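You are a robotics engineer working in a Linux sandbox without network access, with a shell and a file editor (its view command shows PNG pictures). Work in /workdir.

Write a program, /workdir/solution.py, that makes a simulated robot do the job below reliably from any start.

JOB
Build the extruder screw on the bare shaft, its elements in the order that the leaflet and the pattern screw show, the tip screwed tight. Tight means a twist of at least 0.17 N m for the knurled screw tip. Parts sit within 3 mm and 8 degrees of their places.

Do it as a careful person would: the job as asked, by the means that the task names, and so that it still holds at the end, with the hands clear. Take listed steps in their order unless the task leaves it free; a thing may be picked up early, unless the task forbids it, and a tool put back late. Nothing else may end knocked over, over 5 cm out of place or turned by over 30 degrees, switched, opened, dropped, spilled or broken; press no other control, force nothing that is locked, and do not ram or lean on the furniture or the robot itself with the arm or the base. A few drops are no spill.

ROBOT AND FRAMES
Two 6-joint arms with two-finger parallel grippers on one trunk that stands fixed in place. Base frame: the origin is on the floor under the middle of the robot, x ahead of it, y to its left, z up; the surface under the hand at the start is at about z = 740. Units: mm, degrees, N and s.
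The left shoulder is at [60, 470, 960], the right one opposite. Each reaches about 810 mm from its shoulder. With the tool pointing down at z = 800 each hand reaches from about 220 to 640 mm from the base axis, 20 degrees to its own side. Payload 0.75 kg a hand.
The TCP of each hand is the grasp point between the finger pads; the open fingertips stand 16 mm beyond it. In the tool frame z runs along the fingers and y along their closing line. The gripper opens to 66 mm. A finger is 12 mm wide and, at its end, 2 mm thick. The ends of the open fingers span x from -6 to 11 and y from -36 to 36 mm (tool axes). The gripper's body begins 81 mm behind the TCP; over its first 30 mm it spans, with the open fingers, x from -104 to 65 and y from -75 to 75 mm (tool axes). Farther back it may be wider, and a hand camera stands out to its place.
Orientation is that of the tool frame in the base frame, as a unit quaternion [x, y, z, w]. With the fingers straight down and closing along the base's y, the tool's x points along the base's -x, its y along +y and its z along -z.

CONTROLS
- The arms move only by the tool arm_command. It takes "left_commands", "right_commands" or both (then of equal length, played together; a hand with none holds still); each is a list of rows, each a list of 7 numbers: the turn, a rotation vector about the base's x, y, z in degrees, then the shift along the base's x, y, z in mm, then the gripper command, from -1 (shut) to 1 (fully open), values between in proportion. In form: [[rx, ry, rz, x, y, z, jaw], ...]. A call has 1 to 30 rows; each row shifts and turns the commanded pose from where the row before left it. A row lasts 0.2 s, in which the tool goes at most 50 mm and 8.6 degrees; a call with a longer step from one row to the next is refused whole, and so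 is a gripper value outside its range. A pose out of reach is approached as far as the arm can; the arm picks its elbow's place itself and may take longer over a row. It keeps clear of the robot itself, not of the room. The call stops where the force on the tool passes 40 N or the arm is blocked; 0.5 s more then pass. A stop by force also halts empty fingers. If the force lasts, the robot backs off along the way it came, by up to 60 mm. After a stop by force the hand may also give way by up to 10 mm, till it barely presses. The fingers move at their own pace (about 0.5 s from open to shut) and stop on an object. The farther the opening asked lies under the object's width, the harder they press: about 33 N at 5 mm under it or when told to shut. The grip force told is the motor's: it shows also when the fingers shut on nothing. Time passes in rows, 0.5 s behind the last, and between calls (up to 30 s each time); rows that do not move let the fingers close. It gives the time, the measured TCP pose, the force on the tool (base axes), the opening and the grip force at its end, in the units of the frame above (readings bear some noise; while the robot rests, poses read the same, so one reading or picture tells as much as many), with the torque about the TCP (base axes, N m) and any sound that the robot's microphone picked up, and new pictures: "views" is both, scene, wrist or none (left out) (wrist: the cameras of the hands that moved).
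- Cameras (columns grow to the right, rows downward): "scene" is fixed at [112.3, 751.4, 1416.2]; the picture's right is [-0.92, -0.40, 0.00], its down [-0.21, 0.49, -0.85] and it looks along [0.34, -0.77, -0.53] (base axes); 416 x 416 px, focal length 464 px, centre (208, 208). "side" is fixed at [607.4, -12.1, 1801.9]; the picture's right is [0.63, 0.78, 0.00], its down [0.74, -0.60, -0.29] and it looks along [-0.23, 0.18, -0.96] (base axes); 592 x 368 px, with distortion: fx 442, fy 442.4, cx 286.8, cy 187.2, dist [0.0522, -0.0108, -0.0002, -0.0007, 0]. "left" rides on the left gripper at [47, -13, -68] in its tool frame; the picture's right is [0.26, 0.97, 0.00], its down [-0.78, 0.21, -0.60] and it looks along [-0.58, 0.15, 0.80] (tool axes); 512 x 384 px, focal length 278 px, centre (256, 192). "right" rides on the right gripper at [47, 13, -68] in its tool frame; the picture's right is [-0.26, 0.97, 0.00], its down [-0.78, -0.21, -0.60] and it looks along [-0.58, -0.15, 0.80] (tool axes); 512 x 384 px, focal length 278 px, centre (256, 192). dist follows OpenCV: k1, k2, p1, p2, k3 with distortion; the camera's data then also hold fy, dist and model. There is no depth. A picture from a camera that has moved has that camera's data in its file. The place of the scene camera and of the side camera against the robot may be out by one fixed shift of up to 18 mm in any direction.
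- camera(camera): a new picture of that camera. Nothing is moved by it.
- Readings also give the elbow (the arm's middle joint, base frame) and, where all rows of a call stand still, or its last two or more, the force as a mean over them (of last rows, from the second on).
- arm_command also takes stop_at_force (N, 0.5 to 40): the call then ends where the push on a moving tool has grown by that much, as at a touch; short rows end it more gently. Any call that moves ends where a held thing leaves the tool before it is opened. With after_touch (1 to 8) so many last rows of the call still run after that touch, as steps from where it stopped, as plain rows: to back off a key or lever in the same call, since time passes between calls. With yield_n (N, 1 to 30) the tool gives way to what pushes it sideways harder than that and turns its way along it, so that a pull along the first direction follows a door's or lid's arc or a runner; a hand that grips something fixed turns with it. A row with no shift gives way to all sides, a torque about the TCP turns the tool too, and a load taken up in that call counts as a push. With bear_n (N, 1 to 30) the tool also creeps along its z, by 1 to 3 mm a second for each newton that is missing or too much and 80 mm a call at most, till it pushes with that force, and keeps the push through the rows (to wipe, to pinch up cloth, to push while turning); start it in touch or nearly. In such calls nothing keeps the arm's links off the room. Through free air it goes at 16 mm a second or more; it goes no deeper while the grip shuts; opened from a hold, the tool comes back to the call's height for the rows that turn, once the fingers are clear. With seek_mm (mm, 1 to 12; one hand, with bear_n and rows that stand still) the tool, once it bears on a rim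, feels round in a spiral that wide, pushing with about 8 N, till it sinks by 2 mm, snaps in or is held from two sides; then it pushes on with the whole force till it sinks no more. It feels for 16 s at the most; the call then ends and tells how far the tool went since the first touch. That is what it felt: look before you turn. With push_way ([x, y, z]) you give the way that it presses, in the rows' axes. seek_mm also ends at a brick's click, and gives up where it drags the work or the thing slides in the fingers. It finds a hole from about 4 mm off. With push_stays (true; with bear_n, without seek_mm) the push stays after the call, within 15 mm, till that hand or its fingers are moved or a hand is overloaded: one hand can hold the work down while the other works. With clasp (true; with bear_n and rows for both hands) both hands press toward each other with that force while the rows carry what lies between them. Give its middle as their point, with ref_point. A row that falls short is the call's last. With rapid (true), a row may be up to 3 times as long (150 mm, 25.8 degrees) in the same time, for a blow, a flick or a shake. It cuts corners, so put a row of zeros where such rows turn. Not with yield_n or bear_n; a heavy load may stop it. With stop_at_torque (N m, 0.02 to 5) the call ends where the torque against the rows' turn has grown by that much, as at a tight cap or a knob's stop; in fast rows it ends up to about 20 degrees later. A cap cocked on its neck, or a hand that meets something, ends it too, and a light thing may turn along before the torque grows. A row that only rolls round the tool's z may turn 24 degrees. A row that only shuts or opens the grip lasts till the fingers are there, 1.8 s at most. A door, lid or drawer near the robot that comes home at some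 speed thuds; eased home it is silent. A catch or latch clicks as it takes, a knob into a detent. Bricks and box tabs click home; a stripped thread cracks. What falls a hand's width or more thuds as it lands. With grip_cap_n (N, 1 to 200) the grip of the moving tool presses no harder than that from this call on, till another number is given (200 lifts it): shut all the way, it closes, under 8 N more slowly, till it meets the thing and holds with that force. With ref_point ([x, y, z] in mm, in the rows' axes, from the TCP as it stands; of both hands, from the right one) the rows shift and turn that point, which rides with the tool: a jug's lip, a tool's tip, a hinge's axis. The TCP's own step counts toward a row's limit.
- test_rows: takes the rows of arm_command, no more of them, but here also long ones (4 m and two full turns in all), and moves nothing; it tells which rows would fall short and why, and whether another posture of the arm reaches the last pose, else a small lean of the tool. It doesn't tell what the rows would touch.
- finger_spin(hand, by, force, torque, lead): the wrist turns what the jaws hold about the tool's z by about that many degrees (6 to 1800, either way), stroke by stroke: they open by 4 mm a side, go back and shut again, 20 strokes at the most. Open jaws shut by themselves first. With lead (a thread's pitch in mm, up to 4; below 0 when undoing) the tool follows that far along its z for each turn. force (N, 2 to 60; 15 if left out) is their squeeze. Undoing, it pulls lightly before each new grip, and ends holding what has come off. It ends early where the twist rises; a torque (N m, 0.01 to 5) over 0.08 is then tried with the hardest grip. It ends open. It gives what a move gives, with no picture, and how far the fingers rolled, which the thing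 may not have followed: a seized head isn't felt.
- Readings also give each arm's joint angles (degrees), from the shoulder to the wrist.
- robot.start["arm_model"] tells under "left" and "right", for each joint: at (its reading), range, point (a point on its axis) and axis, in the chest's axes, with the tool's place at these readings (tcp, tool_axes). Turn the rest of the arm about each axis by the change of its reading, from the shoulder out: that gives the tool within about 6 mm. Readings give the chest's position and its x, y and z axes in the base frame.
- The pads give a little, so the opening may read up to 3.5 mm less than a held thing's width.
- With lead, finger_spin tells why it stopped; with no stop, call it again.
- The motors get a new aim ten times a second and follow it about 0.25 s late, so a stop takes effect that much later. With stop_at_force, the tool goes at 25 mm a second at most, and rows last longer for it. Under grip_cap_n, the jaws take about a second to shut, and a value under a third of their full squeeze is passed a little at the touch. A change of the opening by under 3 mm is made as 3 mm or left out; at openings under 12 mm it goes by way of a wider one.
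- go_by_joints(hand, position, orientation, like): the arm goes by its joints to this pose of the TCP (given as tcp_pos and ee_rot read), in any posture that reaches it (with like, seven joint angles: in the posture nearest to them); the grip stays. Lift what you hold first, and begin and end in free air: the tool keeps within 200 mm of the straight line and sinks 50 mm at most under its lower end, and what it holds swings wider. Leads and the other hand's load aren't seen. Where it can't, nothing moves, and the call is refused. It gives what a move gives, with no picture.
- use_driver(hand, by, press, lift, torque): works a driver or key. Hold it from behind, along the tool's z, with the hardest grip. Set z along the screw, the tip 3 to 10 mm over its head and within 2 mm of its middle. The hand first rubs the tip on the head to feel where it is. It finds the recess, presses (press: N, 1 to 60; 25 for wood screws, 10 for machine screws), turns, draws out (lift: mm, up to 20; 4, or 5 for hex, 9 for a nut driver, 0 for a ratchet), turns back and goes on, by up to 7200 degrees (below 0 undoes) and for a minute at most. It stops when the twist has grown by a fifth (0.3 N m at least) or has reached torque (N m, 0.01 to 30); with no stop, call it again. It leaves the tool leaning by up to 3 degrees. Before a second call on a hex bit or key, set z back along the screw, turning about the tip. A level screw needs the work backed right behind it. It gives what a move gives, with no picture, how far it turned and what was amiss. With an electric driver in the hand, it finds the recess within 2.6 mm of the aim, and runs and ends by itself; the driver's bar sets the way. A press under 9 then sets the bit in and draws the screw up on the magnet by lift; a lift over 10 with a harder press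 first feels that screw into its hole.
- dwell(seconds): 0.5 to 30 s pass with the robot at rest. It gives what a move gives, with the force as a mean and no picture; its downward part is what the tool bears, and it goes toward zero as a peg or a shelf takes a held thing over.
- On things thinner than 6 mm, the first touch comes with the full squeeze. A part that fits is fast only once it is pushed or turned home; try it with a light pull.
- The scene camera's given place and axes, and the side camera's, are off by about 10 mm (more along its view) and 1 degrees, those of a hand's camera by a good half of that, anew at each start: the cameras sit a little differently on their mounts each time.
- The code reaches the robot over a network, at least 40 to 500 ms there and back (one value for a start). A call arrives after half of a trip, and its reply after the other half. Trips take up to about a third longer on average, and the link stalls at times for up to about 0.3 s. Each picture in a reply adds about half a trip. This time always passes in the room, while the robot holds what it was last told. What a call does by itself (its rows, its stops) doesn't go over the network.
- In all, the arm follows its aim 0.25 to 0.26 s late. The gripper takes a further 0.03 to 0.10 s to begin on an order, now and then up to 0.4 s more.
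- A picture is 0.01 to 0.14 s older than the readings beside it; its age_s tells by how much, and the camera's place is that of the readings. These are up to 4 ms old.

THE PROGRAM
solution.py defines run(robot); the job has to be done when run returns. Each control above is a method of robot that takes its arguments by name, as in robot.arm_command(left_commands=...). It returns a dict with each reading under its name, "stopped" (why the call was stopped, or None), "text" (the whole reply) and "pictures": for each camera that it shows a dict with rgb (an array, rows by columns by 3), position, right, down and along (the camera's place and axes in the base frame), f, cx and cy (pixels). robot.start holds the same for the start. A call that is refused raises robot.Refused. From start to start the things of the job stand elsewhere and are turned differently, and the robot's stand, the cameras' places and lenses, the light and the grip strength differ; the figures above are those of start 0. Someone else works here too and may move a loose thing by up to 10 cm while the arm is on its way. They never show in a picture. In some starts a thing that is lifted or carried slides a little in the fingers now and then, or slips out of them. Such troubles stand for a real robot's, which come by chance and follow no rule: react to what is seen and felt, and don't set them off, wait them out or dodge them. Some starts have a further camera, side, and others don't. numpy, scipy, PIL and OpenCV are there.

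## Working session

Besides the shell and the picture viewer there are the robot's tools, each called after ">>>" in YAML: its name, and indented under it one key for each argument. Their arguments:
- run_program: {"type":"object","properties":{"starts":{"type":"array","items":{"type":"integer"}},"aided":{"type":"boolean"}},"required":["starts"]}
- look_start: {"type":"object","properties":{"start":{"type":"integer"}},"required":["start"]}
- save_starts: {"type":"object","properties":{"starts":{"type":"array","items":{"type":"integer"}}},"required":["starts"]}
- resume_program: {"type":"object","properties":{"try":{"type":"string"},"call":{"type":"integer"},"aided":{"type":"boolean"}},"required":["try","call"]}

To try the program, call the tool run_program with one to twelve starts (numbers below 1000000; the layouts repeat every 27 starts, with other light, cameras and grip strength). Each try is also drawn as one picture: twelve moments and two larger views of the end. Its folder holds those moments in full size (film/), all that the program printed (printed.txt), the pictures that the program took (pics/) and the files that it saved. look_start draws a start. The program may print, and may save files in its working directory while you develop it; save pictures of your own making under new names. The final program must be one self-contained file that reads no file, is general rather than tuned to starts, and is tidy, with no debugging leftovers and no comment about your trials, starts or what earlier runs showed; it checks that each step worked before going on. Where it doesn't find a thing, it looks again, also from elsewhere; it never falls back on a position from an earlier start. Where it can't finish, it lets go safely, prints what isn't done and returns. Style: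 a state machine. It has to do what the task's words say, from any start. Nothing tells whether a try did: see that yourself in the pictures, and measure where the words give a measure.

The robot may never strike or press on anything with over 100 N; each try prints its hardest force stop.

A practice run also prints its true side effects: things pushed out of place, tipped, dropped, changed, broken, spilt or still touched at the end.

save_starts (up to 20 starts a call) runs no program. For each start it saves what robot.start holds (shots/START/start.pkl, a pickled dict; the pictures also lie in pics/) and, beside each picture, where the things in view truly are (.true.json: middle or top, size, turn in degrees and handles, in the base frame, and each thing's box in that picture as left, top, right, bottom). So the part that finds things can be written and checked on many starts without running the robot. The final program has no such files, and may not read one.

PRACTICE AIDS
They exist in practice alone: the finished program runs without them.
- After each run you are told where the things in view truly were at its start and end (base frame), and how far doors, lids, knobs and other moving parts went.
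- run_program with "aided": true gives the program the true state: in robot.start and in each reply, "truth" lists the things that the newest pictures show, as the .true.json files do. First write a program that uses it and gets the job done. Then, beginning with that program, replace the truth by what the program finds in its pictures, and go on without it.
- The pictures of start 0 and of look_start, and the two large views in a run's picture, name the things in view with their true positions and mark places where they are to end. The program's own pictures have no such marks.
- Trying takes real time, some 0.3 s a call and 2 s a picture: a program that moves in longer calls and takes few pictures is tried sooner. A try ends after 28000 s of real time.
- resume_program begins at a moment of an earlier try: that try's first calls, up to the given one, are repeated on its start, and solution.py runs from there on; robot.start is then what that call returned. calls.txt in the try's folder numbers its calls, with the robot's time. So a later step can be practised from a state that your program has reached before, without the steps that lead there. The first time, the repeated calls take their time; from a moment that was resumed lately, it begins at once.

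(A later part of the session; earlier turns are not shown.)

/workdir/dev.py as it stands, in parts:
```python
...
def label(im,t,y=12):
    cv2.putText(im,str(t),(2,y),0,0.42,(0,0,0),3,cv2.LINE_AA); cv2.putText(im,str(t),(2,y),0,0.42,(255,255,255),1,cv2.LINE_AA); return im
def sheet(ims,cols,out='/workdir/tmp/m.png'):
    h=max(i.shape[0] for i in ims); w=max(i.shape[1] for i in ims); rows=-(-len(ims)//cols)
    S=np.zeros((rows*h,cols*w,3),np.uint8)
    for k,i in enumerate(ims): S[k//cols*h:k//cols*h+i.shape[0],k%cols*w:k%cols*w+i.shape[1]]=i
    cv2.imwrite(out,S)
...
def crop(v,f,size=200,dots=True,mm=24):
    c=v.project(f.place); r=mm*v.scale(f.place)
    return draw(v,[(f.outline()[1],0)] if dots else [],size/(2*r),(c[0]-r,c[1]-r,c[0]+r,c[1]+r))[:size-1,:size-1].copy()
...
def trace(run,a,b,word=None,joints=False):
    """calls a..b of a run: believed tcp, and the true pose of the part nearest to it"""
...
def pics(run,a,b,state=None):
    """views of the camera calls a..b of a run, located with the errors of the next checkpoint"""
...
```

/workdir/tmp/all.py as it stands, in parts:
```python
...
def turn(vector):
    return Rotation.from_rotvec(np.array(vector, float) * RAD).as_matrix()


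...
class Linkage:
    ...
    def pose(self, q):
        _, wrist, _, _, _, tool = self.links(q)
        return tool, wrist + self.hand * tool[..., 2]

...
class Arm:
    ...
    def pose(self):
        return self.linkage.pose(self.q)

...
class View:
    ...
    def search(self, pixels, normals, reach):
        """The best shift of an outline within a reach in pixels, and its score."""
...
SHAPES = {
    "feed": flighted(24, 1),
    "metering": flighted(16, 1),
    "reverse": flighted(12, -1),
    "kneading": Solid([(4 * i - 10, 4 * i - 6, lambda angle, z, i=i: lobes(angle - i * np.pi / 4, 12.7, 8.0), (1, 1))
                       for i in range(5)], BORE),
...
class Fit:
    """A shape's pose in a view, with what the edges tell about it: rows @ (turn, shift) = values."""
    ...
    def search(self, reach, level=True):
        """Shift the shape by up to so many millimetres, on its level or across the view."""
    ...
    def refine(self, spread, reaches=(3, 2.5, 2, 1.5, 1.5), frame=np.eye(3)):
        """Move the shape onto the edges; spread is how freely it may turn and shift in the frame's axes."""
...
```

```bash
cd /workdir && sed -n 120,220p dev.py; cat > tmp/k.py <<'E'
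from dev import *
trace('037_start8',629,646,joints=True)
trace('037_start8',689,707,joints=True)
E
./py tmp/k.py | cut -c1-250
```

```text
    """calls a..b of a run: believed tcp, and the true pose of the part nearest to it"""
    import os
    st,log=pickle.load(open(f'/workdir/runs/{run}/log.pkl','rb')); ns=sorted(int(f[:-2]) for f in os.listdir(f'/workdir/runs/{run}/states')); n0=ns[0]
    n=max(x for x in ns if x<=b-1); job,s=restore(f'/workdir/runs/{run}/states/{n}.z',Fake(st)); arms={x.name:x for x in job.bench.arms}
    for i in range(a,b):
        nm,k,r=log[i-n0]
        if nm!='arm_command': print(i+1,nm); continue
        arm=arms['left' if 'left_commands' in k else 'right']; arm.take_readings(r); tool,tcp=arm.pose
        T=[t for t in r.get('truth') or [] if t['name'] in KIND]; t=min(T,key=lambda t:norm(t['centre']-tcp)) if T else None
        print(i+1,len(k[arm.name+'_commands']),arm.name[0],tcp,'az %.1f lean %.1f roll %.1f'%(heading(tool[:,1])-90,np.arcsin(-tool[2,0])/RAD,np.arcsin(tool[2,1])/RAD),arm.gap,arm.read if joints else np.array(r[arm.name+'_wrist_force']),t and (t['name'][:4],t['centre'],t['yaw'],t['tilt']),r['stopped'] or '')
def pics(run,a,b,state=None):
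    """views of the camera calls a..b of a run, located with the errors of the next checkpoint"""
    import os
    st,log=pickle.load(open(f'/workdir/runs/{run}/log.pkl','rb')); ns=sorted(int(f[:-2]) for f in os.listdir(f'/workdir/runs/{run}/states')); n0=ns[0]
    n=state or min([x for x in ns if x>=b] or ns[-1:]); job,s=restore(f'/workdir/runs/{run}/states/{n}.z',Fake(st)); arms={x.name:x for x in job.bench.arms}; V=[]
    for i in range(max(a-3,n0),min(b,len(log)+n0)):
        nm,k,r=log[i-n0]
        if 'left_tcp_pos' in r:
            for x in arms.values(): x.take_readings(r)
        if nm=='camera' and i+1>=a:
            v=View(r['pictures'][k['camera']],arms[k['camera']]).locate(); hide_fingers(v); v.n=i+1; v.truth=[t for t in r.get('truth') or [] if t['name'] in KIND]; V.append(v)
    return job,V
STATIONS.update({1:(390,200),8:(390,-100),14:(440,-50),23:(440,150),22:(390,-200)})
def state(run,name=None,k=-1):
    st=pickle.load(open(f'/workdir/shots/0/start.pkl','rb')); ns=[int(l.split()[2]) for l in open(f'/workdir/runs/{run}/out.txt') if l.startswith('STATE '+(name or ''))]
    return restore(f'/workdir/runs/{run}/states/{ns[k]}.z',Fake(st))[0]
_restore=restore
def restore(path,robot):
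    job,s=_restore(path,robot)
    if not hasattr(job.bench,'whim'): job.bench.whim,job.bench.chance=0,np.random.default_rng(0)
    return job,s
def simulate(B,verbose=False,limit=40):
    """planner only: returns list of (kind,cost,type) or failure text"""
    out=[]; order=ORDER+('tip',); rng=np.random.default_rng(0)
    park={a:np.array([12.0*a.side,-24,104,0,95,0]) for a in B.arms}
    while len(B.stack)<12 and len(out)<limit:
        kind=order[len(B.stack)]; P=Planner(B)
        try: m=P.next_move([p for p in B.parts if p.kind==kind])
        except Trouble as e: return out,f'{e} {[p.place for p in B.parts if p.kind==kind]}'
        arm,part=m.arm,m.part; B.busy=arm; arm.gap=44; arm.load=None
        tool,tcp=m.grasp(part.axes,part.place); q=arm.linkage.joints(tool,tcp-HOVER*m.way(tool))
        out.append((kind[:2]+('' if m.place is None else 'X' if m.rough else 'R')+f'{m.cost:.0f}'))
        try:
            find_way(arm,B.room(),park[arm],q); B.parts.remove(part); arm.gap=24; arm.load=(part.place-tcp)@tool
            if m.place is None: goal=arm.linkage.joints(m.attitude,beside_stud(m.attitude,B.stud)+10*UP)
            else: goal=arm.linkage.joints(m.attitude,np.r_[m.place[:2],755]-m.attitude@arm.load-HOVER*m.way(m.attitude))
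            find_way(arm,B.room(),q,goal)
        except Trouble as e: return out,f'{e} {part.place}'
        arm.load=None
        if m.place is None: B.stack.append(kind)
        else:
            axes=m.attitude@tool.T@part.axes
            axes=rz(yaw_of(axes))@(ry(90) if lies(axes) else np.eye(3))
            B.parts.append(Thing(kind,axes,resting_place(kind,axes,m.place)))
    if len(B.stack)<12: return out,'loops'
    try: a,lean,first,span=Planner(B).strokes()
    except Trouble as e: return out,str(e)
    return out+[f'{a.name[0]}{lean}/{span}'],None
630 27 l [ 349.88  -77.5  1012.38] az -209.5 lean -44.7 roll -0.0 23.0 [-71.85  31.87  64.45  38.31  51.51 125.7 ] ('knur', [359.0, -80.0, 1008.0], -164.0, 1) 
631 6 l [ 358.08  -67.28 1004.25] az -209.4 lean -45.0 roll -0.3 23.0 [-70.69  30.54  68.41  39.39  48.72 124.71] ('knur', [367.0, -69.0, 1000.0], -164.0, 1) 
632 1 l [ 357.98  -67.28 1004.35] az -209.4 lean -45.0 roll -0.3 23.0 [-70.7   30.52  68.41  39.39  48.73 124.71] ('knur', [367.0, -69.0, 1000.0], -164.0, 1) 
633 camera
634 6 l [ 342.96  -88.55 1004.25] az -209.7 lean -44.9 roll 0.0 23.0 [-72.95  33.87  62.67  39.01  51.73 124.45] ('knur', [352.0, -91.0, 1000.0], -165.0, 0) 
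635 1 l [ 345.15  -89.07 1005.05] az -209.7 lean -45.0 roll 0.3 23.0 [-72.7   34.01  62.31  38.74  51.58 124.71] ('knur', [354.0, -91.0, 1001.0], -165.0, 0) 
636 1 l [ 345.25  -88.97 1005.05] az -209.7 lean -45.0 roll 0.3 23.0 [-72.69  33.99  62.34  38.74  51.56 124.72] ('knur', [354.0, -91.0, 1001.0], -165.0, 0) 
637 camera
638 9 l [374.96 -78.44 999.05] az -209.7 lean -23.9 roll 0.5 23.0 [-65.3   54.94  16.76  15.85  86.71 147.95] ('knur', [383.0, -80.0, 992.0], -163.0, 21) 
639 6 l [389.9  -90.21 994.09] az -208.9 lean -28.0 roll 3.0 22.4 [-64.69  53.82  21.27  16.45  78.78 145.81] ('knur', [398.0, -92.0, 988.0], -159.0, 55) 
640 6 l [374.47 -78.03 996.75] az -209.5 lean -23.7 roll 0.2 22.4 [-65.39  54.91  17.23  16.04  86.67 147.68] ('knur', [382.0, -80.0, 990.0], -157.0, 57) 
641 6 l [382.92 -95.53 997.8 ] az -209.6 lean -28.2 roll 3.6 22.4 [-65.33  54.47  19.34  16.04  79.53 145.93] ('knur', [391.0, -98.0, 991.0], -162.0, 53) 
642 5 l [376.78 -81.58 982.25] az -209.4 lean -23.6 roll -0.3 22.4 [-65.43  56.43  17.08  16.36  85.69 147.45] ('knur', [384.0, -83.0, 975.0], -156.0, 58) 
643 8 l [378.49 -79.91 982.56] az -221.6 lean -23.8 roll 0.2 22.4 [-63.59  48.36  32.73  11.28  75.28 159.31] ('knur', [385.0, -82.0, 975.0], -169.0, 58) 
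644 5 l [377.9  -79.92 991.76] az -222.0 lean -23.7 roll 0.1 22.4 [-63.62  49.42  28.89  11.11  78.14 160.12] ('knur', [385.0, -82.0, 985.0], -169.0, 58) 
645 7 l [ 377.57  -79.73 1004.41] az -222.1 lean -23.7 roll 0.1 22.4 [-63.63  51.58  22.24  11.    82.55 160.88] ('knur', [385.0, -82.0, 997.0], -169.0, 58) 
646 go_by_joints
690 27 l [ 350.07  -77.96 1012.48] az -209.4 lean -44.9 roll -0.1 22.4 [-71.96  32.01  64.3   38.7   51.51 125.33] ('knur', [358.0, -80.0, 1008.0], -176.0, 1) 
691 6 l [ 359.04  -65.82 1003.98] az -209.3 lean -45.2 roll -0.0 22.4 [-70.58  30.29  68.96  39.64  48.25 124.2 ] ('knur', [367.0, -68.0, 999.0], -176.0, 1) 
692 1 l [ 357.16  -67.67 1004.29] az -209.6 lean -45.1 roll 0.3 22.4 [-70.74  30.34  68.79  39.35  48.13 124.3 ] ('knur', [365.0, -70.0, 1000.0], -176.0, 1) 
693 1 l [ 356.96  -67.87 1004.38] az -209.6 lean -45.1 roll 0.3 22.4 [-70.77  30.36  68.73  39.35  48.18 124.3 ] ('knur', [365.0, -70.0, 1000.0], -176.0, 1) 
694 camera
695 6 l [ 344.02  -88.92 1005.86] az -209.8 lean -45.4 roll -0.0 22.4 [-72.99  33.86  62.61  39.55  51.51 124.19] ('knur', [352.0, -91.0, 1001.0], -176.0, 1) 
696 1 l [ 344.04  -89.03 1005.96] az -209.8 lean -45.4 roll 0.1 22.4 [-72.97  33.82  62.68  39.51  51.37 124.17] ('knur', [352.0, -91.0, 1001.0], -176.0, 1) 
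697 camera
698 9 l [ 375.97  -77.21 1002.85] az -209.7 lean -24.1 roll 0.2 22.4 [-65.3   56.68  12.6   16.16  89.06 148.56] ('knur', [383.0, -78.0, 994.0], -174.0, 22) 
699 6 l [381.62 -92.73 996.92] az -209.5 lean -28.3 roll 3.3 22.4 [-65.46  51.5   25.36  16.49  76.7  145.1 ] ('knur', [388.0, -94.0, 989.0], -165.0, 48) 
700 6 l [ 373.6   -77.3  1015.56] az -209.6 lean -25.0 roll 1.0 22.4 [-65.48  54.52  14.61  16.1   88.06 148.06] ('knur', [380.0, -79.0, 1007.0], -162.0, 51) 
701 3 l [375.27 -79.75 994.4 ] az -209.5 lean -23.8 roll 0.3 22.4 [-65.43  55.68  16.24  16.06  86.74 147.68] ('knur', [382.0, -81.0, 986.0], -160.0, 52) 
702 8 l [376.68 -82.37 983.63] az -209.4 lean -23.5 roll 0.0 22.4 [-65.43  58.81  12.07  16.13  88.17 147.89] ('knur', [383.0, -83.0, 975.0], -160.0, 53) 
703 8 l [378.03 -80.7  983.84] az -221.6 lean -24.1 roll 0.4 22.4 [-63.68  48.01  33.25  11.25  74.71 159.09] ('knur', [384.0, -83.0, 975.0], -173.0, 52) 
704 6 l [379.11 -81.55 986.07] az -221.6 lean -23.2 roll -0.2 22.4 [-63.7   51.09  26.71  11.37  79.17 159.89] ('knur', [385.0, -83.0, 978.0], -172.0, 53) 
705 1 l [379.21 -81.65 985.67] az -221.6 lean -23.2 roll -0.2 43.5 [-63.7   51.12  26.72  11.37  79.12 159.88] ('mete', [390.0, -100.0, 957.0], -90.0, 0) 
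706 5 l [ 371.21  -72.65 1036.47] az -221.6 lean -24.3 roll 0.1 43.5 [-64.03  52.3   14.49  11.44  89.01 161.02] ('mete', [390.0, -100.0, 957.0], -90.0, 0) 
707 25 l [ 384.98  -46.7  1051.  ] az -90.0 lean 34.0 roll -0.7 43.5 [-52.25  35.94  45.52 -19.12  70.99  40.75] ('mete', [390.0, -100.0, 957.0], -90.0, 0) 
```

```bash
cd /workdir && cat src/f_shapes.py src/d_view.py
```

```text
# ---------------------------------------------------------------- shapes, and fitting them to edges

class Wire:
    """Straight edges; each is seen only from the side that its normal points to."""

    def __init__(self, edges, spacing):
        points, tangents, faces = [], [], []
        for start, end, face in np.array(edges, float):
            count = int(norm(end - start) / spacing) + 1
            points.append(start + (end - start) * (np.arange(count)[:, None] + 0.5) / count)
            tangents.append(np.tile(unit(end - start), (count, 1)))
            faces.append(np.tile(face, (count, 1)))
        self.points, self.tangents, self.faces = np.vstack(points), np.vstack(tangents), np.vstack(faces)

    def edges(self, eye):
        rays = unit(self.points - eye)
        seen = (self.faces * rays).sum(1) < -0.12
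        return self.points[seen], unit(np.cross(self.tangents, rays))[seen]


def frame_edges(corners, face=UP):
    return [(a, b, face) for a, b in zip(corners, np.roll(corners, -1, 0))]


class Solid:
    """A stack of slices (bottom, top, radius by angle and height, rims) along z, with a bore or none."""

    def __init__(self, slices, bore=None, around=72, rise=1.5):
        self.bottom, self.top = slices[0][0], slices[-1][1]
        degrees, levels = np.arange(360) * RAD, np.arange(self.bottom + 0.125, self.top, 0.25)
        self.radii = np.zeros((len(levels), 360))
        self.hole = bore(degrees, 0) - 0.6 if bore else np.full(360, -1.0)
        self.skins, rims = [], []
        angles = np.arange(around)[None] * 360 / around * RAD
        for bottom, top, radius, ends in slices:
            within = (levels >= bottom) & (levels < top)
            self.radii[within] = radius(degrees[None], levels[within, None])
            count = int(np.clip((top - bottom) / rise, 2, 40))
            z = bottom + (np.arange(count)[:, None] + 0.5) * (top - bottom) / count
            round_way = self.ring(radius, angles + 0.01, z) - self.ring(radius, angles - 0.01, z)
            up_way = self.ring(radius, angles, z + 0.02) - self.ring(radius, angles, z - 0.02)
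            self.skins.append((self.ring(radius, angles, z), unit(np.cross(round_way, up_way))))
            rims += [self.rim(radius, z) for z, drawn in zip((bottom, top), ends) if drawn]
        if bore:
            rims += [self.rim(bore, z) for z in (self.bottom, self.top)]
        self.rims, self.tangents = (np.vstack(part) for part in zip(*rims))

    @staticmethod
    def ring(radius, angle, z):
        r = radius(angle, z) + 0 * (angle + z)
        return np.stack([r * np.cos(angle), r * np.sin(angle), z + 0 * r], -1)

    def rim(self, radius, z):
        fine = self.ring(radius, np.arange(721) * 0.5 * RAD, z)
        run = np.r_[0, np.cumsum(norm(np.diff(fine, axis=0)))]
        count = int(np.clip(run[-1] / 0.9, 12, 80))
        at = np.searchsorted(run, (np.arange(count) + 0.5) * run[-1] / count).clip(1, len(fine) - 2)
        return fine[at], unit(fine[at + 1] - fine[at - 1])

    def contains(self, points):
        level = np.floor((points[..., 2] - self.bottom) * 4).astype(int)
        angle = np.rint(heading(points)).astype(int) % 360
        r = np.hypot(points[..., 0], points[..., 1])
        outer = self.radii[level.clip(0, len(self.radii) - 1), angle]
        return (level >= 0) & (level < len(self.radii)) & (r < outer - 0.25) & (r > self.hole[angle] + 0.25)

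    def edges(self, eye):
        """Rims and silhouettes seen from a point, with their normals across the line of sight."""
        points, normals = [self.rims], [unit(np.cross(self.tangents, self.rims - eye))]
        for skin, faces in self.skins:
            facing = (faces * unit(skin - eye)).sum(-1)
            for axis in (0, 1):
                other = np.roll(facing, -1, axis)
                turns = facing * other < 0
                turns[-1] &= axis == 1
                share = (facing[turns] / (facing[turns] - other[turns]))[:, None]
                points.append(skin[turns] * (1 - share) + np.roll(skin, -1, axis)[turns] * share)
                normals.append(unit(faces[turns] * (1 - share) + np.roll(faces, -1, axis)[turns] * share))
        points, normals = np.vstack(points), np.vstack(normals)
        sight = points[:, None] + unit(eye - points)[:, None] * np.geomspace(0.6, 36, 22)[:, None]
        seen = ~self.contains(sight).any(1)
        return points[seen], normals[seen]


def lobes(angle, outer=12.95, root=8.1):
    """The two-lobed, self-wiping cross-section of the screw."""
    flank = 2 * np.arccos((outer + root) / (2 * outer))
    along = np.clip(np.pi / 4 + flank / 2 - np.abs(wrap(angle, np.pi)), 0, flank)
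    return np.sqrt((outer + root) ** 2 - (outer * np.sin(along)) ** 2) - outer * np.cos(along)


def flatted(radius, half_width):
    return lambda angle, z: np.minimum(radius, half_width / np.maximum(np.abs(np.sin(angle)), 1e-6))


def profile(*points):
    """A round slice through points (height, radius)."""
    return lambda angle, z: np.interp(z, *zip(*points))


def flighted(height, hand):
    return Solid([(-height / 2, height / 2, lambda angle, z: lobes(angle - hand * np.pi * (z / height + 0.5)), (1, 1))],
                 BORE, rise=height / 14)


def teeth(angle, z):
    return np.interp(np.abs(wrap(angle / RAD, 45)), [6.5, 13], [12.7, 8.8])


BORE = flatted(6.5, 5.2)
HEIGHTS = {"feed": 24, "metering": 16, "kneading": 20, "reverse": 12, "mixer": 14, "tip": 29}
SHAPES = {
    "feed": flighted(24, 1),
    "metering": flighted(16, 1),
    "reverse": flighted(12, -1),
    "kneading": Solid([(4 * i - 10, 4 * i - 6, lambda angle, z, i=i: lobes(angle - i * np.pi / 4, 12.7, 8.0), (1, 1))
                       for i in range(5)], BORE),
    "mixer": Solid([(-7, -2, teeth, (1, 1)), (-2, 2, profile((0, 8.8)), (0, 0)), (2, 7, teeth, (1, 1))],
                   BORE, around=144, rise=2.5),
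    "tip": Solid([(-14.5, -14.4, profile((0, 2.9)), (1, 0)), (-14.5, -1.1, profile((-14.5, 11.7), (-13.9, 12.3)), (1, 1)),
                  (-1.1, 14.4, profile((-1.1, 12.3), (4.5, 10.4), (10.5, 6.6), (14.4, 1.5)), (0, 0))], rise=1.0),
}
PLATE_CORNERS = np.array([(-35, -40, 0), (35, -40, 0), (35, 40, 0), (-35, 40, 0)], float)
PLATE = Wire(frame_edges(PLATE_CORNERS)
             + [(a - 10 * UP, b - 10 * UP, unit(a + b)) for a, b, _ in frame_edges(PLATE_CORNERS)]
             + frame_edges(PLATE_CORNERS * [0.2, 0.65, 1] - [26, 0, 0]), 2.5)
SHEET_LEAN = 62


def on_sheet(*points):
    """Points of the leaflet, given as (to the right, upward along the sheet) from the middle of its foot."""
    return np.array([(up * np.cos(SHEET_LEAN * RAD), -right, up * np.sin(SHEET_LEAN * RAD)) for right, up in points])


SHEET_FACE = ry(-SHEET_LEAN)[:, 2]
SHEET_CORNERS = on_sheet((-210, 0), (210, 0), (210, 299), (-210, 299))
SHEET_PANEL = on_sheet((113, 9), (193, 9), (193, 80), (113, 80))
SHEET = Wire(frame_edges(SHEET_CORNERS, SHEET_FACE) + 3 * frame_edges(SHEET_PANEL, SHEET_FACE)
             + [(*on_sheet((right, 6), (right, 271)), SHEET_FACE) for right in (-101, 0, 101)]
             + [(*on_sheet((-202, up), (202, up)), SHEET_FACE) for up in (96, 185)], 7)


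def bare_shaft(stack_top):
    """The part of the shaft that stands out of the stack, about the top of its stud."""
    def section(angle, z):
        return np.minimum(flatted(5.45, 4.0)(angle + np.pi / 2, z), np.interp(z, [-16, -13], [5.45, 2.6]))

    low = stack_top + 2 - STUD_TOP
    slices = [(max(low, -13), -1, profile((0, 3.0)), (0, 1)), (-1, 0, profile((-1, 3.0), (0, 2.0)), (0, 1))]
    if low < -18:
        slices = [(max(low, -70), -16, section, (0, 1)), (-16, -13, section, (0, 0))] + slices
    return Solid(slices, rise=1.3)


class Fit:
    """A shape's pose in a view, with what the edges tell about it: rows @ (turn, shift) = values."""

    def __init__(self, view, shape, axes, place):
        self.view, self.shape, self.axes, self.place = view, shape, axes, np.array(place, float)
        self.score, self.seen = 0.0, 0.0
        self.rows, self.values = np.zeros((6, 6)), np.zeros(6)

    def outline(self):
        """The shape's edge points that the view could show, their pixels and their normals."""
        view = self.view
        points, normals = self.shape.edges((view.eye - self.place) @ self.axes)
        points = points @ self.axes.T + self.place
        shown = view.shows(points)
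        self.seen = shown.mean()
        points, normals = points[shown], normals[shown] @ self.axes.T @ view.axes
        return points, view.project(points), unit(normals[:, :2])

    def search(self, reach, level=True):
        """Shift the shape by up to so many millimetres, on its level or across the view."""
        view = self.view
        points, pixels, normals = self.outline()
        if len(points) >= 12:
            scale = view.scale(self.place)
            shift, self.score = view.search(pixels, normals, int(min(reach * scale, 45)) + 1)
            aim = view.project(self.place) + shift
            self.place = view.on_level(aim, self.place[2]) if level else view.eye + view.ray(aim) * view.focal / scale
        return self

    def refine(self, spread, reaches=(3, 2.5, 2, 1.5, 1.5), frame=np.eye(3)):
        """Move the shape onto the edges; spread is how freely it may turn and shift in the frame's axes."""
        view, axes, place = self.view, self.axes, self.place
        basis = np.kron(np.eye(2), frame) * spread
        change = np.zeros(6)
        for reach in reaches:
            points, pixels, normals = self.outline()
            if len(points) < 12:
                self.score = 0.0
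                return self
            offset, weight = view.match(pixels, normals, reach)
            self.score = (weight * np.exp(-(offset / 1.2) ** 2)).mean()
            weight = weight / (1 + (offset / (0.4 * reach)) ** 2) * min(1, 120 / len(points))
            motion = view.motion(points, normals, self.place)
            information, pull = motion.T * weight @ motion, motion.T @ (weight * offset)
            step = np.linalg.solve(basis.T @ information @ basis + np.eye(6), basis.T @ pull - change)
            change += step
            self.axes, self.place = turn((basis @ change)[:3]) @ axes, place + (basis @ change)[3:]
        self.rows = np.linalg.cholesky(information + 1e-7 * np.eye(6)).T
        self.values = np.linalg.solve(self.rows.T, pull - information @ basis @ step)
        return self


# ---------------------------------------------------------------- pictures

class View:
    """One picture with its edge maps and the camera pose that is believed for it."""

    WAYS = 12

    def __init__(self, picture, arm=None):
        self.arm = arm
        self.read, self.gap = (arm.read.copy(), arm.gap) if arm else (None, None)
        self.picture, self.rgb = picture, picture["rgb"]
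        self.height, self.width = self.rgb.shape[:2]
        self.focal = picture["f"]
        self.centre = np.array([picture["cx"], picture["cy"]]) - 0.5
        self.axes, self.eye = np.eye(3), np.zeros(3)
        self.shade = cv2.GaussianBlur(np.log(self.rgb.astype(np.float32) + 18), (0, 0), 0.7)
        self.slope_x = cv2.Scharr(self.shade, -1, 1, 0) / 32
        self.slope_y = cv2.Scharr(self.shade, -1, 0, 1) / 32
        self.open = np.zeros((self.height, self.width), np.float32)
        self.open[2:-2, 2:-2] = 1
        self.maps = None

    def locate(self):
        """Take the camera's pose from the arm's present calibration."""
        self.axes, self.eye = self.arm.camera(self.arm.true_of(self.read))
        return self

    def project(self, points):
        local = (points - self.eye) @ self.axes
        return local[..., :2] / np.maximum(local[..., 2:], 1.0) * self.focal + self.centre

    def ray(self, pixels):
        flat = (np.asarray(pixels, float) - self.centre) / self.focal
        return np.concatenate([flat, np.ones_like(flat[..., :1])], -1) @ self.axes.T

    def on_level(self, pixels, z):
        ray = self.ray(pixels)
        return self.eye + ray * (z - self.eye[2]) / np.minimum(ray[..., 2:], -1e-3)

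    def scale(self, point):
        """Pixels per millimetre at a point."""
        return self.focal / np.maximum((point - self.eye) @ self.axes[:, 2], 1.0)

    @staticmethod
    def sample(image, pixels):
        if not pixels.size:
            return np.zeros(pixels.shape[:-1] + image.shape[2:])
        grid = np.clip(pixels, -9, 9999).astype(np.float32).reshape(-1, 1, 2)
        parts = [cv2.remap(image, grid[i:i + 30000], None, cv2.INTER_LINEAR) for i in range(0, len(grid), 30000)]
        return np.concatenate(parts).reshape(pixels.shape[:-1] + image.shape[2:])

    def shows(self, points):
        return self.sample(self.open, self.project(points)) > 0.99

    def edge_maps(self):
        """For each direction, how much more of an edge each pixel is than its surroundings."""
        if self.maps is None:
            total = (self.slope_x ** 2 + self.slope_y ** 2).mean(-1) + 1e-9
            self.maps = []
            for angle in np.arange(self.WAYS, dtype=np.float32) * np.float32(np.pi / self.WAYS):
                power = ((self.slope_x * np.cos(angle) + self.slope_y * np.sin(angle)) ** 2).mean(-1)
                edge = np.sqrt(power) / (np.sqrt(power) + 0.025) * (power / total) ** 2
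                self.maps.append((edge - cv2.blur(edge, (9, 9))) * self.open)
        return self.maps

    def search(self, pixels, normals, reach):
        """The best shift of an outline within a reach in pixels, and its score."""
        maps = self.edge_maps()
        ways = np.rint(heading(normals) / 180 * self.WAYS).astype(int) % self.WAYS
        score = np.zeros((2 * reach + 1, 2 * reach + 1), np.float32)
        for (u, v), way in zip((np.rint(pixels).astype(int) - reach).tolist(), ways.tolist()):
            u0, v0 = max(u, 0), max(v, 0)
            u1, v1 = min(u + 2 * reach + 1, self.width), min(v + 2 * reach + 1, self.height)
            if u1 > u0 and v1 > v0:
                score[v0 - v:v1 - v, u0 - u:u1 - u] += maps[way][v0:v1, u0:u1]
        v, u = np.unravel_index(score.argmax(), score.shape)
        return np.array([u, v], float) - reach, score[v, u] / max(len(pixels), 1)

    def match(self, pixels, normals, reach):
        """For each outline point: the offset to the best edge along its normal, and that edge's weight."""
        steps = np.arange(-reach - 0.5, reach + 0.51, 0.5)
        grid = pixels[:, None] + normals[:, None] * steps[:, None]
        slope_x, slope_y = self.sample(self.slope_x, grid), self.sample(self.slope_y, grid)
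        nx, ny = normals[:, None, :1], normals[:, None, 1:]
        across = np.sqrt(((slope_x * nx + slope_y * ny) ** 2).mean(-1))
        along = ((slope_x * ny - slope_y * nx) ** 2).mean(-1)[:, 1:-1]
        mid = across[:, 1:-1]
        peak = (mid >= across[:, :-2]) & (mid > across[:, 2:]) & (self.sample(self.open, grid)[:, 1:-1] > 0.99)
        weight = mid / (mid + 0.025) * (mid ** 2 / (mid ** 2 + along + 1e-9)) ** 3 * peak
        best = (weight * np.exp(-(steps[1:-1] / reach) ** 2)).argmax(1)
        row = np.arange(len(best))
        low, top, high = across[row, best], across[row, best + 1], across[row, best + 2]
        offset = steps[best + 1] + 0.25 * np.clip((low - high) / np.minimum(low - 2 * top + high, -1e-9), -2, 2)
        return offset, weight[row, best]

    def motion(self, points, normals, pivot):
        """Pixels that outline points move along their normals per degree about a pivot and per millimetre."""
        local = (points - self.eye) @ self.axes
        depth = np.maximum(local[:, 2:], 1.0)
        shift = np.c_[normals, -(normals * local[:, :2]).sum(1, keepdims=True) / depth] * self.focal / depth @ self.axes.T
        return np.c_[np.cross(points - pivot, shift) * RAD, shift]

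    def line_outline(self, starts, ends, spacing):
        """Points along straight edges, and their normals in the picture."""
        points, normals = [], []
        for start, end in zip(starts, ends):
            count = int(norm(end - start) / spacing) + 2
            points.append(start + (end - start) * np.linspace(0.1, 0.9, count)[:, None])
            normals.append(np.tile(unit((np.cross(end - start, start - self.eye) @ self.axes)[:2]), (count, 1)))
        return np.vstack(points), np.vstack(normals)
```

```bash
cd /workdir && cat > tmp/k.py <<'E'
from dev import *
ims=[]
for a,b,s in ((629,638,629),(689,698,689)):
    job,V=pics('037_start8',a,b,state=s)
    g=job.grip
    for v in V:
        arm=v.arm; arm.read=v.read
        axes,place=g.pose; closing=arm.pose[0][:,1]
        frame = np.array([np.cross(closing, axes[:, 2]), closing, axes[:, 2]]).T
        f=Fit(v,SHAPES['tip'],axes,place).refine([0.5,1.5,4,1,.4,1],frame=frame)
        ims.append(label(crop(v,f,300,False),v.n))
        ims.append(label(crop(v,f,300),'%.2f'%f.score))
        f=Fit(v,SHAPES['tip'],turn(frame@[0,22,0])@axes,place).search(7,level=False); f.refine([0.5, 4, 5, 3, 0.4, 3], (4, 3, 2.5, 2, 1.5, 1.5), frame)
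        ims.append(label(crop(v,f,300),'%.2f'%f.score))
sheet(ims,3)
E
./py tmp/k.py
```

```text
(no output)
```

View /workdir/tmp/m.png

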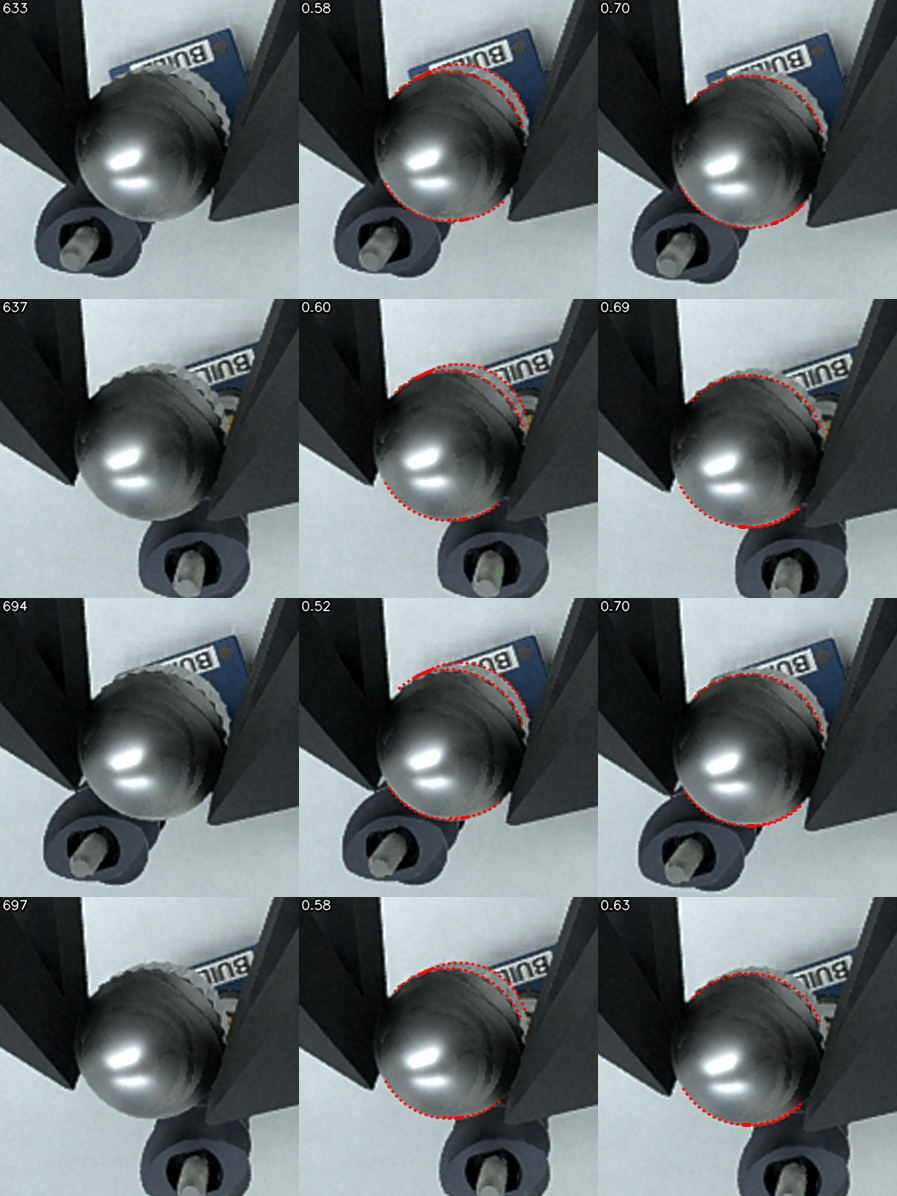

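```bash
cd /workdir && for r in runs/03[4-7]_*; do awk -v r=$r '/^STATE/{s=$2" "$3} /^grip/{if ($4>$3+0.05 || $3<0.4) print r, s, $0}' $r/out.txt; done | cut -c6-220; echo; cat runs/03[4-7]_*/out.txt | grep -c '^grip'
```

```text
034_start1 pick 156 grip feed 0.25 0.51 0.74 [ 0.53 -0.14  0.61] [ 0.08 -1.41  1.  ] [ 1.5  -0.09  0.07] [-0.14  0.64  8.66]
034_start1 thread 375 grip feed 0.51 0.69 0.84 [ 0.1   0.25 -0.12] [-0.08 -0.07  0.13] [ 1.55 -0.1  -1.01] [-0.77  5.93 -3.78]
034_start1 thread 589 grip tip 0.51 0.58 0.62 [ 0.12 -0.09  1.4 ] [-0.02 -1.53 -0.02] [0.89 0.22 0.42] [ 0.98 19.56 -4.06]
034_start1 thread 589 grip tip 0.59 0.68 0.59 [ 0.25 -0.11 -0.1 ] [ 0.04 -0.66  0.02] [-0.78 -0.19  0.75] [ -0.36 -19.41  -1.48]
034_start10 thread 138 grip feed 0.29 0.64 0.83 [-0.34  0.06  0.17] [ 0.04 -0.46  2.31] [-0.19  0.11 -2.43] [-0.24 -0.48  1.14]
034_start10 pick 159 grip feed 0.49 0.6 0.78 [-0.18  0.43  0.4 ] [-0.2  -1.39 -7.54] [ 0.55  0.41 -0.1 ] [ -0.12  -1.05 -11.24]
034_start10 thread 346 grip reverse 0.21 0.72 0.75 [ 0.21 -0.33 -0.2 ] [ 0.01  1.88 -0.67] [0.23 0.11 3.78] [-0.02 -4.6  -0.17]
034_start10 pick 523 grip metering 0.31 0.71 0.85 [0.27 0.04 0.7 ] [-0.22 -0.74 -1.1 ] [ 2.05 -0.17  0.27] [-0.16 -0.21 -7.32]
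034_start10 set_down 576 grip tip 0.5 0.61 0.64 [-0.51 -0.03 -2.04] [ 0.35 -0.83  0.17] [-0.81  0.01 -2.62] [ 0.19 -2.27  0.73]
034_start7 thread 202 grip feed 0.38 0.6 0.87 [0.82 0.12 0.09] [-0.06  1.97 -1.96] [-0.82 -0.13  1.12] [-0.46  6.71  1.45]
034_start7 pick 225 grip metering 0.24 0.75 0.83 [ 0.37  0.56 -0.04] [ 0.   -0.09  0.37] [ 2.55 -0.16  0.46] [-0.3  -0.46 -2.01]
034_start7 thread 269 grip metering 0.5 0.73 0.82 [ 0.04  0.08 -0.04] [-0.01  3.25 -1.85] [-1.46 -0.16  0.84] [-0.03  8.31  1.17]
034_start7 set_down 299 grip metering 0.44 0.68 0.82 [ 0.85 -0.21 -0.93] [ 0.04  1.99 -0.38] [-2.64 -0.16 -0.41] [-0.49  4.18 -1.04]
034_start7 pick 390 grip kneading 0.21 0.56 0.85 [ 1.35 -0.23 -0.21] [-0.06 -0.83  2.78] [-0.15  0.13  1.33] [-0.23 -0.3   0.81]
034_start7 thread 552 grip metering 0.21 0.77 0.83 [0.   0.1  0.32] [-0.    0.35  0.22] [-0.71 -0.2  -2.36] [-0.28  0.35 -1.98]
034_start7 thread 653 grip mixer 0.52 0.58 0.86 [ 0.3   0.02 -0.08] [-0.03  0.28 -3.15] [1.73 0.23 1.62] [ -0.36 -10.14  -2.73]
034_start7 set_down 684 grip mixer 0.27 0.6 0.84 [ 0.64 -0.03 -0.37] [-0.04  0.79 -0.84] [3.03 0.31 3.27] [ 0.12 -8.02 -0.73]
036_start14 pick 204 grip metering 0.2 0.56 0.8 [-0.06 -0.08  0.8 ] [ 0.   -0.06 -1.41] [ 2.06 -0.06 -0.25] [-0.    0.03  7.82]
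036_start14 pick 317 grip reverse 0.36 0.76 0.82 [0.84 0.06 0.32] [ 0.1   0.4  -2.47] [ 1.5  -0.25  0.56] [ 0.28 -0.25 -7.9 ]
036_start14 pick 448 grip mixer 0.19 0.5 0.87 [-0.18 -0.21  0.06] [-0.02 -0.63  0.03] [-1.62  0.02  0.53] [0.04 0.19 0.11]
036_start15 thread 162 grip feed 0.4 0.69 0.75 [-0.13  0.2  -0.24] [ 0.13 -1.53 -2.68] [ 0.09  0.05 -2.57] [ 0.07 -4.1   0.99]
036_start15 pick 186 grip metering 0.34 0.57 0.85 [-0.86 -0.11 -0.61] [ 0.02 -0.34 -1.19] [-1.6   0.04  0.29] [-0.07 -0.34  0.76]
036_start15 pick 242 grip kneading 0.49 0.57 0.79 [-0.81  0.07  0.58] [ 0.06  0.05 -5.64] [-0.95 -0.06  1.41] [ 0.17 -0.87 -7.08]
036_start15 pick 391 grip feed 0.42 0.48 0.75 [-0.68  0.08 -0.66] [-0.    0.57 -5.94] [-0.85  0.11  0.29] [ 0.04 -0.4  -7.22]
036_start15 pick 473 grip mixer 0.52 0.68 0.82 [0.52 0.18 0.08] [ 0.01 -1.52 -4.3 ] [1.55 0.04 2.03] [ 0.44 -9.85 -6.39]
036_start15 pick 558 grip metering 0.42 0.72 0.86 [ 0.38 -0.03  0.54] [-0.25  0.12 -6.86] [ 2.08  0.01 -0.09] [ -0.2    1.02 -10.71]
036_start2 pick 462 grip kneading 0.43 0.61 0.81 [-0.49  0.17  0.06] [-0.07  0.08 -6.47] [-0.43  0.5   0.15] [ -0.34   0.24 -13.62]
036_start23 pick 189 grip metering 0.57 0.63 0.74 [-1.    0.12  0.37] [-0.07  0.41 -0.91] [-0.99  0.39  0.57] [-0.13 -3.2   3.48]
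036_start23 pick 226 grip kneading 0.43 0.62 0.72 [0.69 0.01 0.62] [ 0.04 -0.44 -0.04] [0.82 0.02 0.61] [ 0.03 -0.74 -0.05]
036_start23 pick 302 grip reverse 0.21 0.69 0.82 [ 0.67 -0.08  0.07] [0.   0.67 0.68] [0.98 0.39 1.48] [-0.06  0.17 -0.79]
036_start4 thread 149 grip feed 0.16 0.61 0.71 [-0.55  0.24 -0.46] [-0.14  0.89 -1.77] [-1.15  0.36 -4.34] [-0.08 -1.91  2.81]
036_start4 pick 485 grip metering 0.36 0.73 0.8 [ 1.    0.25 -1.52] [ 0.07 -1.05 -4.36] [ 1.24 -0.01 -0.01] [  0.22  -0.19 -11.96]
036_start8 pick 170 grip feed 0.23 0.55 0.78 [-0.    0.23  0.37] [-0.1   0.38 -0.49] [ 1.98 -0.24  0.52] [  0.08  -0.13 -13.12]
036_start8 thread 255 grip kneading 0.22 0.56 0.8 [ 0.17 -0.18 -0.28] [-0.13 -1.69  0.07] [-0.35 -0.12 -2.06] [-0.08  1.1   0.85]
036_start8 pick 276 grip kneading 0.19 0.54 0.83 [ 1.    0.13 -0.36] [-0.21 -0.23  2.41] [ 0.34 -0.27  0.98] [-0.1  -0.24 -1.86]
037_start15 thread 273 grip kneading 0.58 0.64 0.81 [0.93 0.13 0.67] [ 0.12 -0.01 -4.97] [0.96 0.12 1.1 ] [ 0.07  0.16 -5.43]
037_start15 thread 430 grip mixer 0.38 0.6 0.82 [ 0.33  0.1  -0.56] [ 0.03  0.21 -4.66] [1.86 0.23 1.18] [  0.32 -11.99  -7.44]
037_start2 thread 163 grip feed 0.53 0.61 0.87 [ 0.3   0.16 -0.22] [ 0.13  0.61 -0.24] [ 2.26 -0.04 -1.39] [ 0.11  7.33 -9.81]
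037_start2 thread 245 grip kneading 0.45 0.57 0.83 [1.12 0.13 0.13] [-0.03 -0.3  -6.94] [1.72 0.2  0.03] [ -0.03  -0.49 -10.23]
037_start2 thread 604 grip tip 0.17 0.35 0.61 [-0.16 -0.23  0.44] [-0.04 -0.53 -0.02] [0.14 0.31 2.83] [ -0.12 -18.75  -0.68]
037_start2 thread 604 grip tip 0.35 0.36 0.55 [-0.14  0.27  0.16] [-0.04 -0.49 -0.02] [ 1.9  -0.14 -0.43] [ -0.9  -25.67  -3.85]
037_start2 thread 695 grip tip 0.5 0.65 0.64 [-0.69 -0.11 -1.69] [ 0.02  1.2  -0.02] [-0.   -0.03 -1.11] [ 0.98 20.27 -4.09]
037_start2 thread 713 grip tip 0.37 0.6 0.57 [-0.22  0.29  0.59] [ 0.05 -0.18  0.  ] [ 8.03  0.57 -3.05] [  1.61 -18.22   6.62]
037_start2 set_down 729 grip tip 0.24 0.61 0.69 [0.11 0.51 0.48] [ 0.09 -0.05  0.01] [-6.34  0.18 -1.93] [ 0.3  14.81 -1.65]
037_start4 thread 195 grip feed 0.35 0.59 0.84 [-0.21 -0.09  0.71] [-0.04  0.8   1.95] [0.48 0.29 1.11] [-0.13  0.54  9.95]
037_start4 thread 272 grip kneading 0.41 0.47 0.77 [-0.39  0.04 -0.65] [-0.12 -0.23 -0.06] [-0.38  0.12 -1.56] [-0.08  0.47 -0.43]
037_start4 thread 389 grip feed 0.55 0.61 0.85 [0.16 0.08 0.49] [-0.13  0.53 -8.66] [0.84 0.03 0.08] [ -0.1    0.   -10.74]
037_start4 thread 444 grip metering 0.55 0.66 0.81 [-0.62  0.1  -1.18] [-0.18  3.21 -5.96] [-0.69  0.2  -2.01] [ 0.12  4.13 -9.19]
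037_start4 thread 564 grip metering 0.21 0.66 0.79 [0.41 0.08 0.36] [ 0.01  0.62 -3.48] [ 1.9   0.01 -0.38] [  0.1   -0.18 -13.1 ]
037_start8 set_down 352 grip reverse 0.57 0.65 0.87 [ 0.81 -0.21  0.07] [-0.28 -0.36 -1.17] [ 2.85 -0.12 -1.16] [  0.49   5.93 -11.2 ]
037_start8 thread 517 grip metering 0.55 0.66 0.85 [ 0.98 -0.12 -1.41] [-0.09  1.53  7.89] [ 1.41 -0.28 -2.13] [-0.49  2.46 10.44]
037_start8 thread 549 grip metering 0.42 0.53 0.78 [-0.74 -0.03 -1.72] [0.1  1.62 3.58] [-1.   -0.02 -2.35] [-0.16 -1.03 10.42]
037_start8 thread 629 grip tip 0.58 0.69 0.63 [ 0.17 -0.28 -0.54] [-0.12 -0.34 -0.04] [ 1.02 -0.15 -1.06] [ 1.03 22.45 -4.34]
037_start8 thread 646 grip tip 0.16 0.53 0.61 [-0.35  0.06  0.15] [ 0.05 -0.38  0.02] [ 5.83 -0.49 -1.75] [ -0.6  -15.95  -3.42]
037_start8 thread 689 grip tip 0.52 0.69 0.62 [-0.31 -0.44  0.37] [-0.01 -0.82 -0.01] [ 0.12 -0.38 -1.01] [ 1.   22.15 -4.23]

420
```

```bash
cd /workdir && n=$(grep -n "move .* tip" runs/037_start2/out.txt | head -1 | cut -d: -f1); tail -n +$n runs/037_start2/out.txt | grep -v '^miss\|^hold\|^stroke' | cut -c1-200 | head -130
```

```text
move left tip [604.48 178.42 752.3 ] [ 0.42 -0.   -0.91] False 11.5 [340.  90. 750.]
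STATE pick 553 69
sight tip 0.59 1.0 [0.19 0.03 0.8 ] [-0.03  0.23  1.13]
sight tip 0.54 1.0 [-0.41  0.44  0.66] [ 0.32 -0.31 -0.35]
at grasp [-1.07  1.42 -2.03] [0.03 0.01 0.35] [12.4, -5.0, -4.2]
lifted 22.6
STATE set_down 569 69
grip tip 0.66 0.65 0.61 [-0.6  -0.18 -1.51] [-0.02  0.94  0.01] [-0.61 -0.23 -1.86] [-0.06  4.13  0.31]
STATE gather 578 70
inspect [340.  90. 750.] tip False 0.31 0.01 [339.65  89.82 754.79]
inspect [339.65  89.82 754.79] tip False 0.3 0.03 [339.65  89.82 754.79]
inspect [339.65  89.82 754.79] tip False 0.3 0.02 [340.07  92.5  755.56]
inspect [340.07  92.5  755.56] tip False 0.31 0.03 [340.07  92.5  755.56]
STATE plan 590 79
move left tip [340.35  92.07 754.5 ] [-0.21 -0.37 -0.91] False 2.0 None
STATE pick 590 79
sight tip 0.31 1.0 [-0.56 -2.53  1.11] [ 0.07  0.05 -0.  ]
sight tip 0.3 1.0 [-0.66 -1.13  0.81] [ 0.07 -0.04 -0.  ]
at grasp [0.46 0.31 0.82] [-0.3  -0.71  0.73] [3.4, -3.0, -6.5]
lifted 22.6
STATE thread 604 80
grip tip 0.17 0.35 0.61 [-0.16 -0.23  0.44] [-0.04 -0.53 -0.02] [0.14 0.31 2.83] [ -0.12 -18.75  -0.68]
stud True
grip tip 0.35 0.36 0.55 [-0.14  0.27  0.16] [-0.04 -0.49 -0.02] [ 1.9  -0.14 -0.43] [ -0.9  -25.67  -3.85]
stud True
shaft [485.45  51.97 750.  ] [-0.38 -0.06 -0.08]
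hover [-0.74  2.15  3.16]
lower [485.07  51.91 969.12] [-8.11  7.63 -1.4 ] [-5.2, 5.3, 4.9]
lower [476.95  59.54 964.72] [ 0.79 -0.02  0.85] [-0.8, 1.0, 7.6]
lower [477.74  59.52 973.57] [-1.3   2.74 -7.36] [2.5, -2.0, -5.5]
STATE check 621 80
check tip 0.1 [ 0.71 -0.19  0.19]
check tip 0.2 [ 0.82  3.05 -2.68]
check tip 0.26 [-0.82 -0.66 -2.38]
TROUBLE the tip is not on the stack
STATE recover 630 81
STATE gather 633 81
STATE search 633 81
STATE gather 646 82
inspect [352. 196. 750.] tip True 0.4 0.11 [359.06 191.49 751.4 ]
inspect [359.06 191.49 751.4 ] tip True 0.48 0.19 [359.15 192.82 753.06]
STATE plan 654 86
move left tip [359.09 192.44 752.3 ] [-0.  0. -1.] False 11.3 [400. 190. 750.]
STATE pick 654 87
sight tip 0.48 1.0 [-0.37 -0.81  0.02] [-0.13  0.26  1.08]
sight tip 0.51 1.0 [-0.46  0.07  0.05] [-0.13  0.24  1.3 ]
at grasp [ 0.31  0.05 -0.61] [-0.14 -0.14 -0.02] [5.5, -5.4, -6.4]
lifted 23.0
STATE set_down 669 87
grip tip 0.51 0.54 0.63 [-0.48 -0.03  0.09] [ 0.06 -1.24  0.07] [-0.74 -0.02 -0.07] [ 0.09 -2.63  0.39]
STATE gather 677 87
inspect [400. 190. 750.] tip True 0.5 0.22 [400.29 188.26 752.86]
STATE plan 680 89
move left tip [400.55 188.5  752.3 ] [-0.71 -0.   -0.71] False 4.1 None
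STATE pick 680 89
sight tip 0.57 1.0 [-0.9  -0.49  0.03] [0.55 0.23 2.16]
sight tip 0.6 1.0 [-0.14  0.23 -0.46] [-1.65 -0.73  2.2 ]
at grasp [-0.68 -0.95 -0.89] [-0.15 -0.01 -0.24] [-1.5, 3.4, 3.6]
lifted 23.0
STATE thread 695 89
grip tip 0.5 0.65 0.64 [-0.69 -0.11 -1.69] [ 0.02  1.2  -0.02] [-0.   -0.03 -1.11] [ 0.98 20.27 -4.09]
stud True
grip tip 0.64 0.64 0.6 [ 0.11 -0.15 -0.25] [ 0.11 -0.78  0.08] [-0.77 -0.2   0.36] [ -0.02 -17.99  -0.14]
stud True
shaft [485.31  52.03 750.  ] [0.09 0.01 0.06]
hover [-0.98 -0.17  4.89]
lower [485.4   52.04 969.26] [-0.12  0.61 11.16] [3.9, -1.7, 3.4]
spiral 0 [ 4.83  5.34 -1.87] [-12.5, 11.2, 1.9]
lower [490.23  57.37 971.19] [ 2.94  2.62 -1.99] [-13.4, 11.1, -5.0]
lower [493.17  59.99 977.2 ] [-0.91 -0.82  3.57] [-12.2, 7.9, -4.2]
TROUBLE the tip's thread doesn't take
STATE recover 711 90
STATE thread 713 90
grip tip 0.37 0.6 0.57 [-0.22  0.29  0.59] [ 0.05 -0.18  0.  ] [ 8.03  0.57 -3.05] [  1.61 -18.22   6.62]
stud True
grip tip 0.57 0.58 0.69 [ 0.06  0.64 -0.27] [ 0.2   1.24 -0.24] [ 0.15  0.74 -1.16] [ 0.2   1.94 -0.69]
stud True
shaft [485.25  52.05 750.  ] [-0.08  0.15  0.34]
hover [-0.28  1.13  5.58]
lower [485.17  52.2  969.54] [ 0.2  -1.16  4.52] [3.2, -1.7, 7.2]
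lower [485.37  51.04 971.06] [ 0.59 -1.19  0.46] [-9.7, 5.0, -1.5]
lower [485.96  49.85 979.52] [ 0.07  0.82 -3.55] [-10.4, 7.8, -2.0]
TROUBLE the tip's thread doesn't take
STATE recover 727 91
STATE set_down 729 91
grip tip 0.24 0.61 0.69 [0.11 0.51 0.48] [ 0.09 -0.05  0.01] [-6.34  0.18 -1.93] [ 0.3  14.81 -1.65]
STATE gather 736 91
inspect [399.99 188.47 750.  ] tip True 0.52 0.21 [398.92 193.47 752.83]
STATE plan 739 93
move left tip [399.21 193.5  752.3 ] [-0.57  0.   -0.82] False 4.7 None
STATE pick 739 93
sight tip 0.38 1.0 [-0.38  0.02 -0.33] [-0.49 -0.3   1.76]
sight tip 0.42 1.0 [-0.1   0.39 -0.24] [-0.28 -0.04  0.26]
at grasp [ 0.61 -1.45 -0.78] [-0.06  0.06 -0.15] [-0.1, -1.7, 3.9]
lifted 22.6
STATE thread 754 93
grip tip 0.64 0.64 0.61 [0.31 0.08 0.14] [-0.17 -0.57 -0.07] [0.37 0.08 0.15] [-0.17 -0.73 -0.16]
stud True
grip tip 0.66 0.66 0.6 [0.12 0.09 0.01] [-0.04 -0.28 -0.01] [0.14 0.09 0.02] [-0.05 -0.33 -0.02]
stud True
shaft [485.19  52.09 750.  ] [-0.29  0.01 -0.19]
hover [-1.55 -0.45  4.76]
lower [484.89  52.1  969.01] [-0.2  -0.2   2.53] [-1.4, -0.8, 6.7]
lower [484.7   51.9  968.54] [0.22 0.19 3.44] [8.2, -14.0, -0.2]
lower [484.92  52.09 979.97] [-0.6   0.14 -7.56] [4.3, -0.9, -17.3]
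STATE check 771 94
check tip 0.61 [-0.97 -0.39  1.06]
STATE tighten 774 94
sight tip 0.53 0.54 [484.82  52.43 987.03] [484.73  51.57 957.59] 6.95 [([490.0, 50.0, 986.0], 0, 172.0)]
sight tip 0.57 0.55 [484.6   52.15 986.52] [485.05  51.86 957.29] 6.73 [([490.0, 50.0, 986.0], 0, 172.0)]
sight tip 0.55 0.29 [484.19  52.09 980.43] [484.97  51.95 957.26] 0.67 [([490.0, 50.0, 980.0], 0, 39.0)]
STATE finish 1106 95
```

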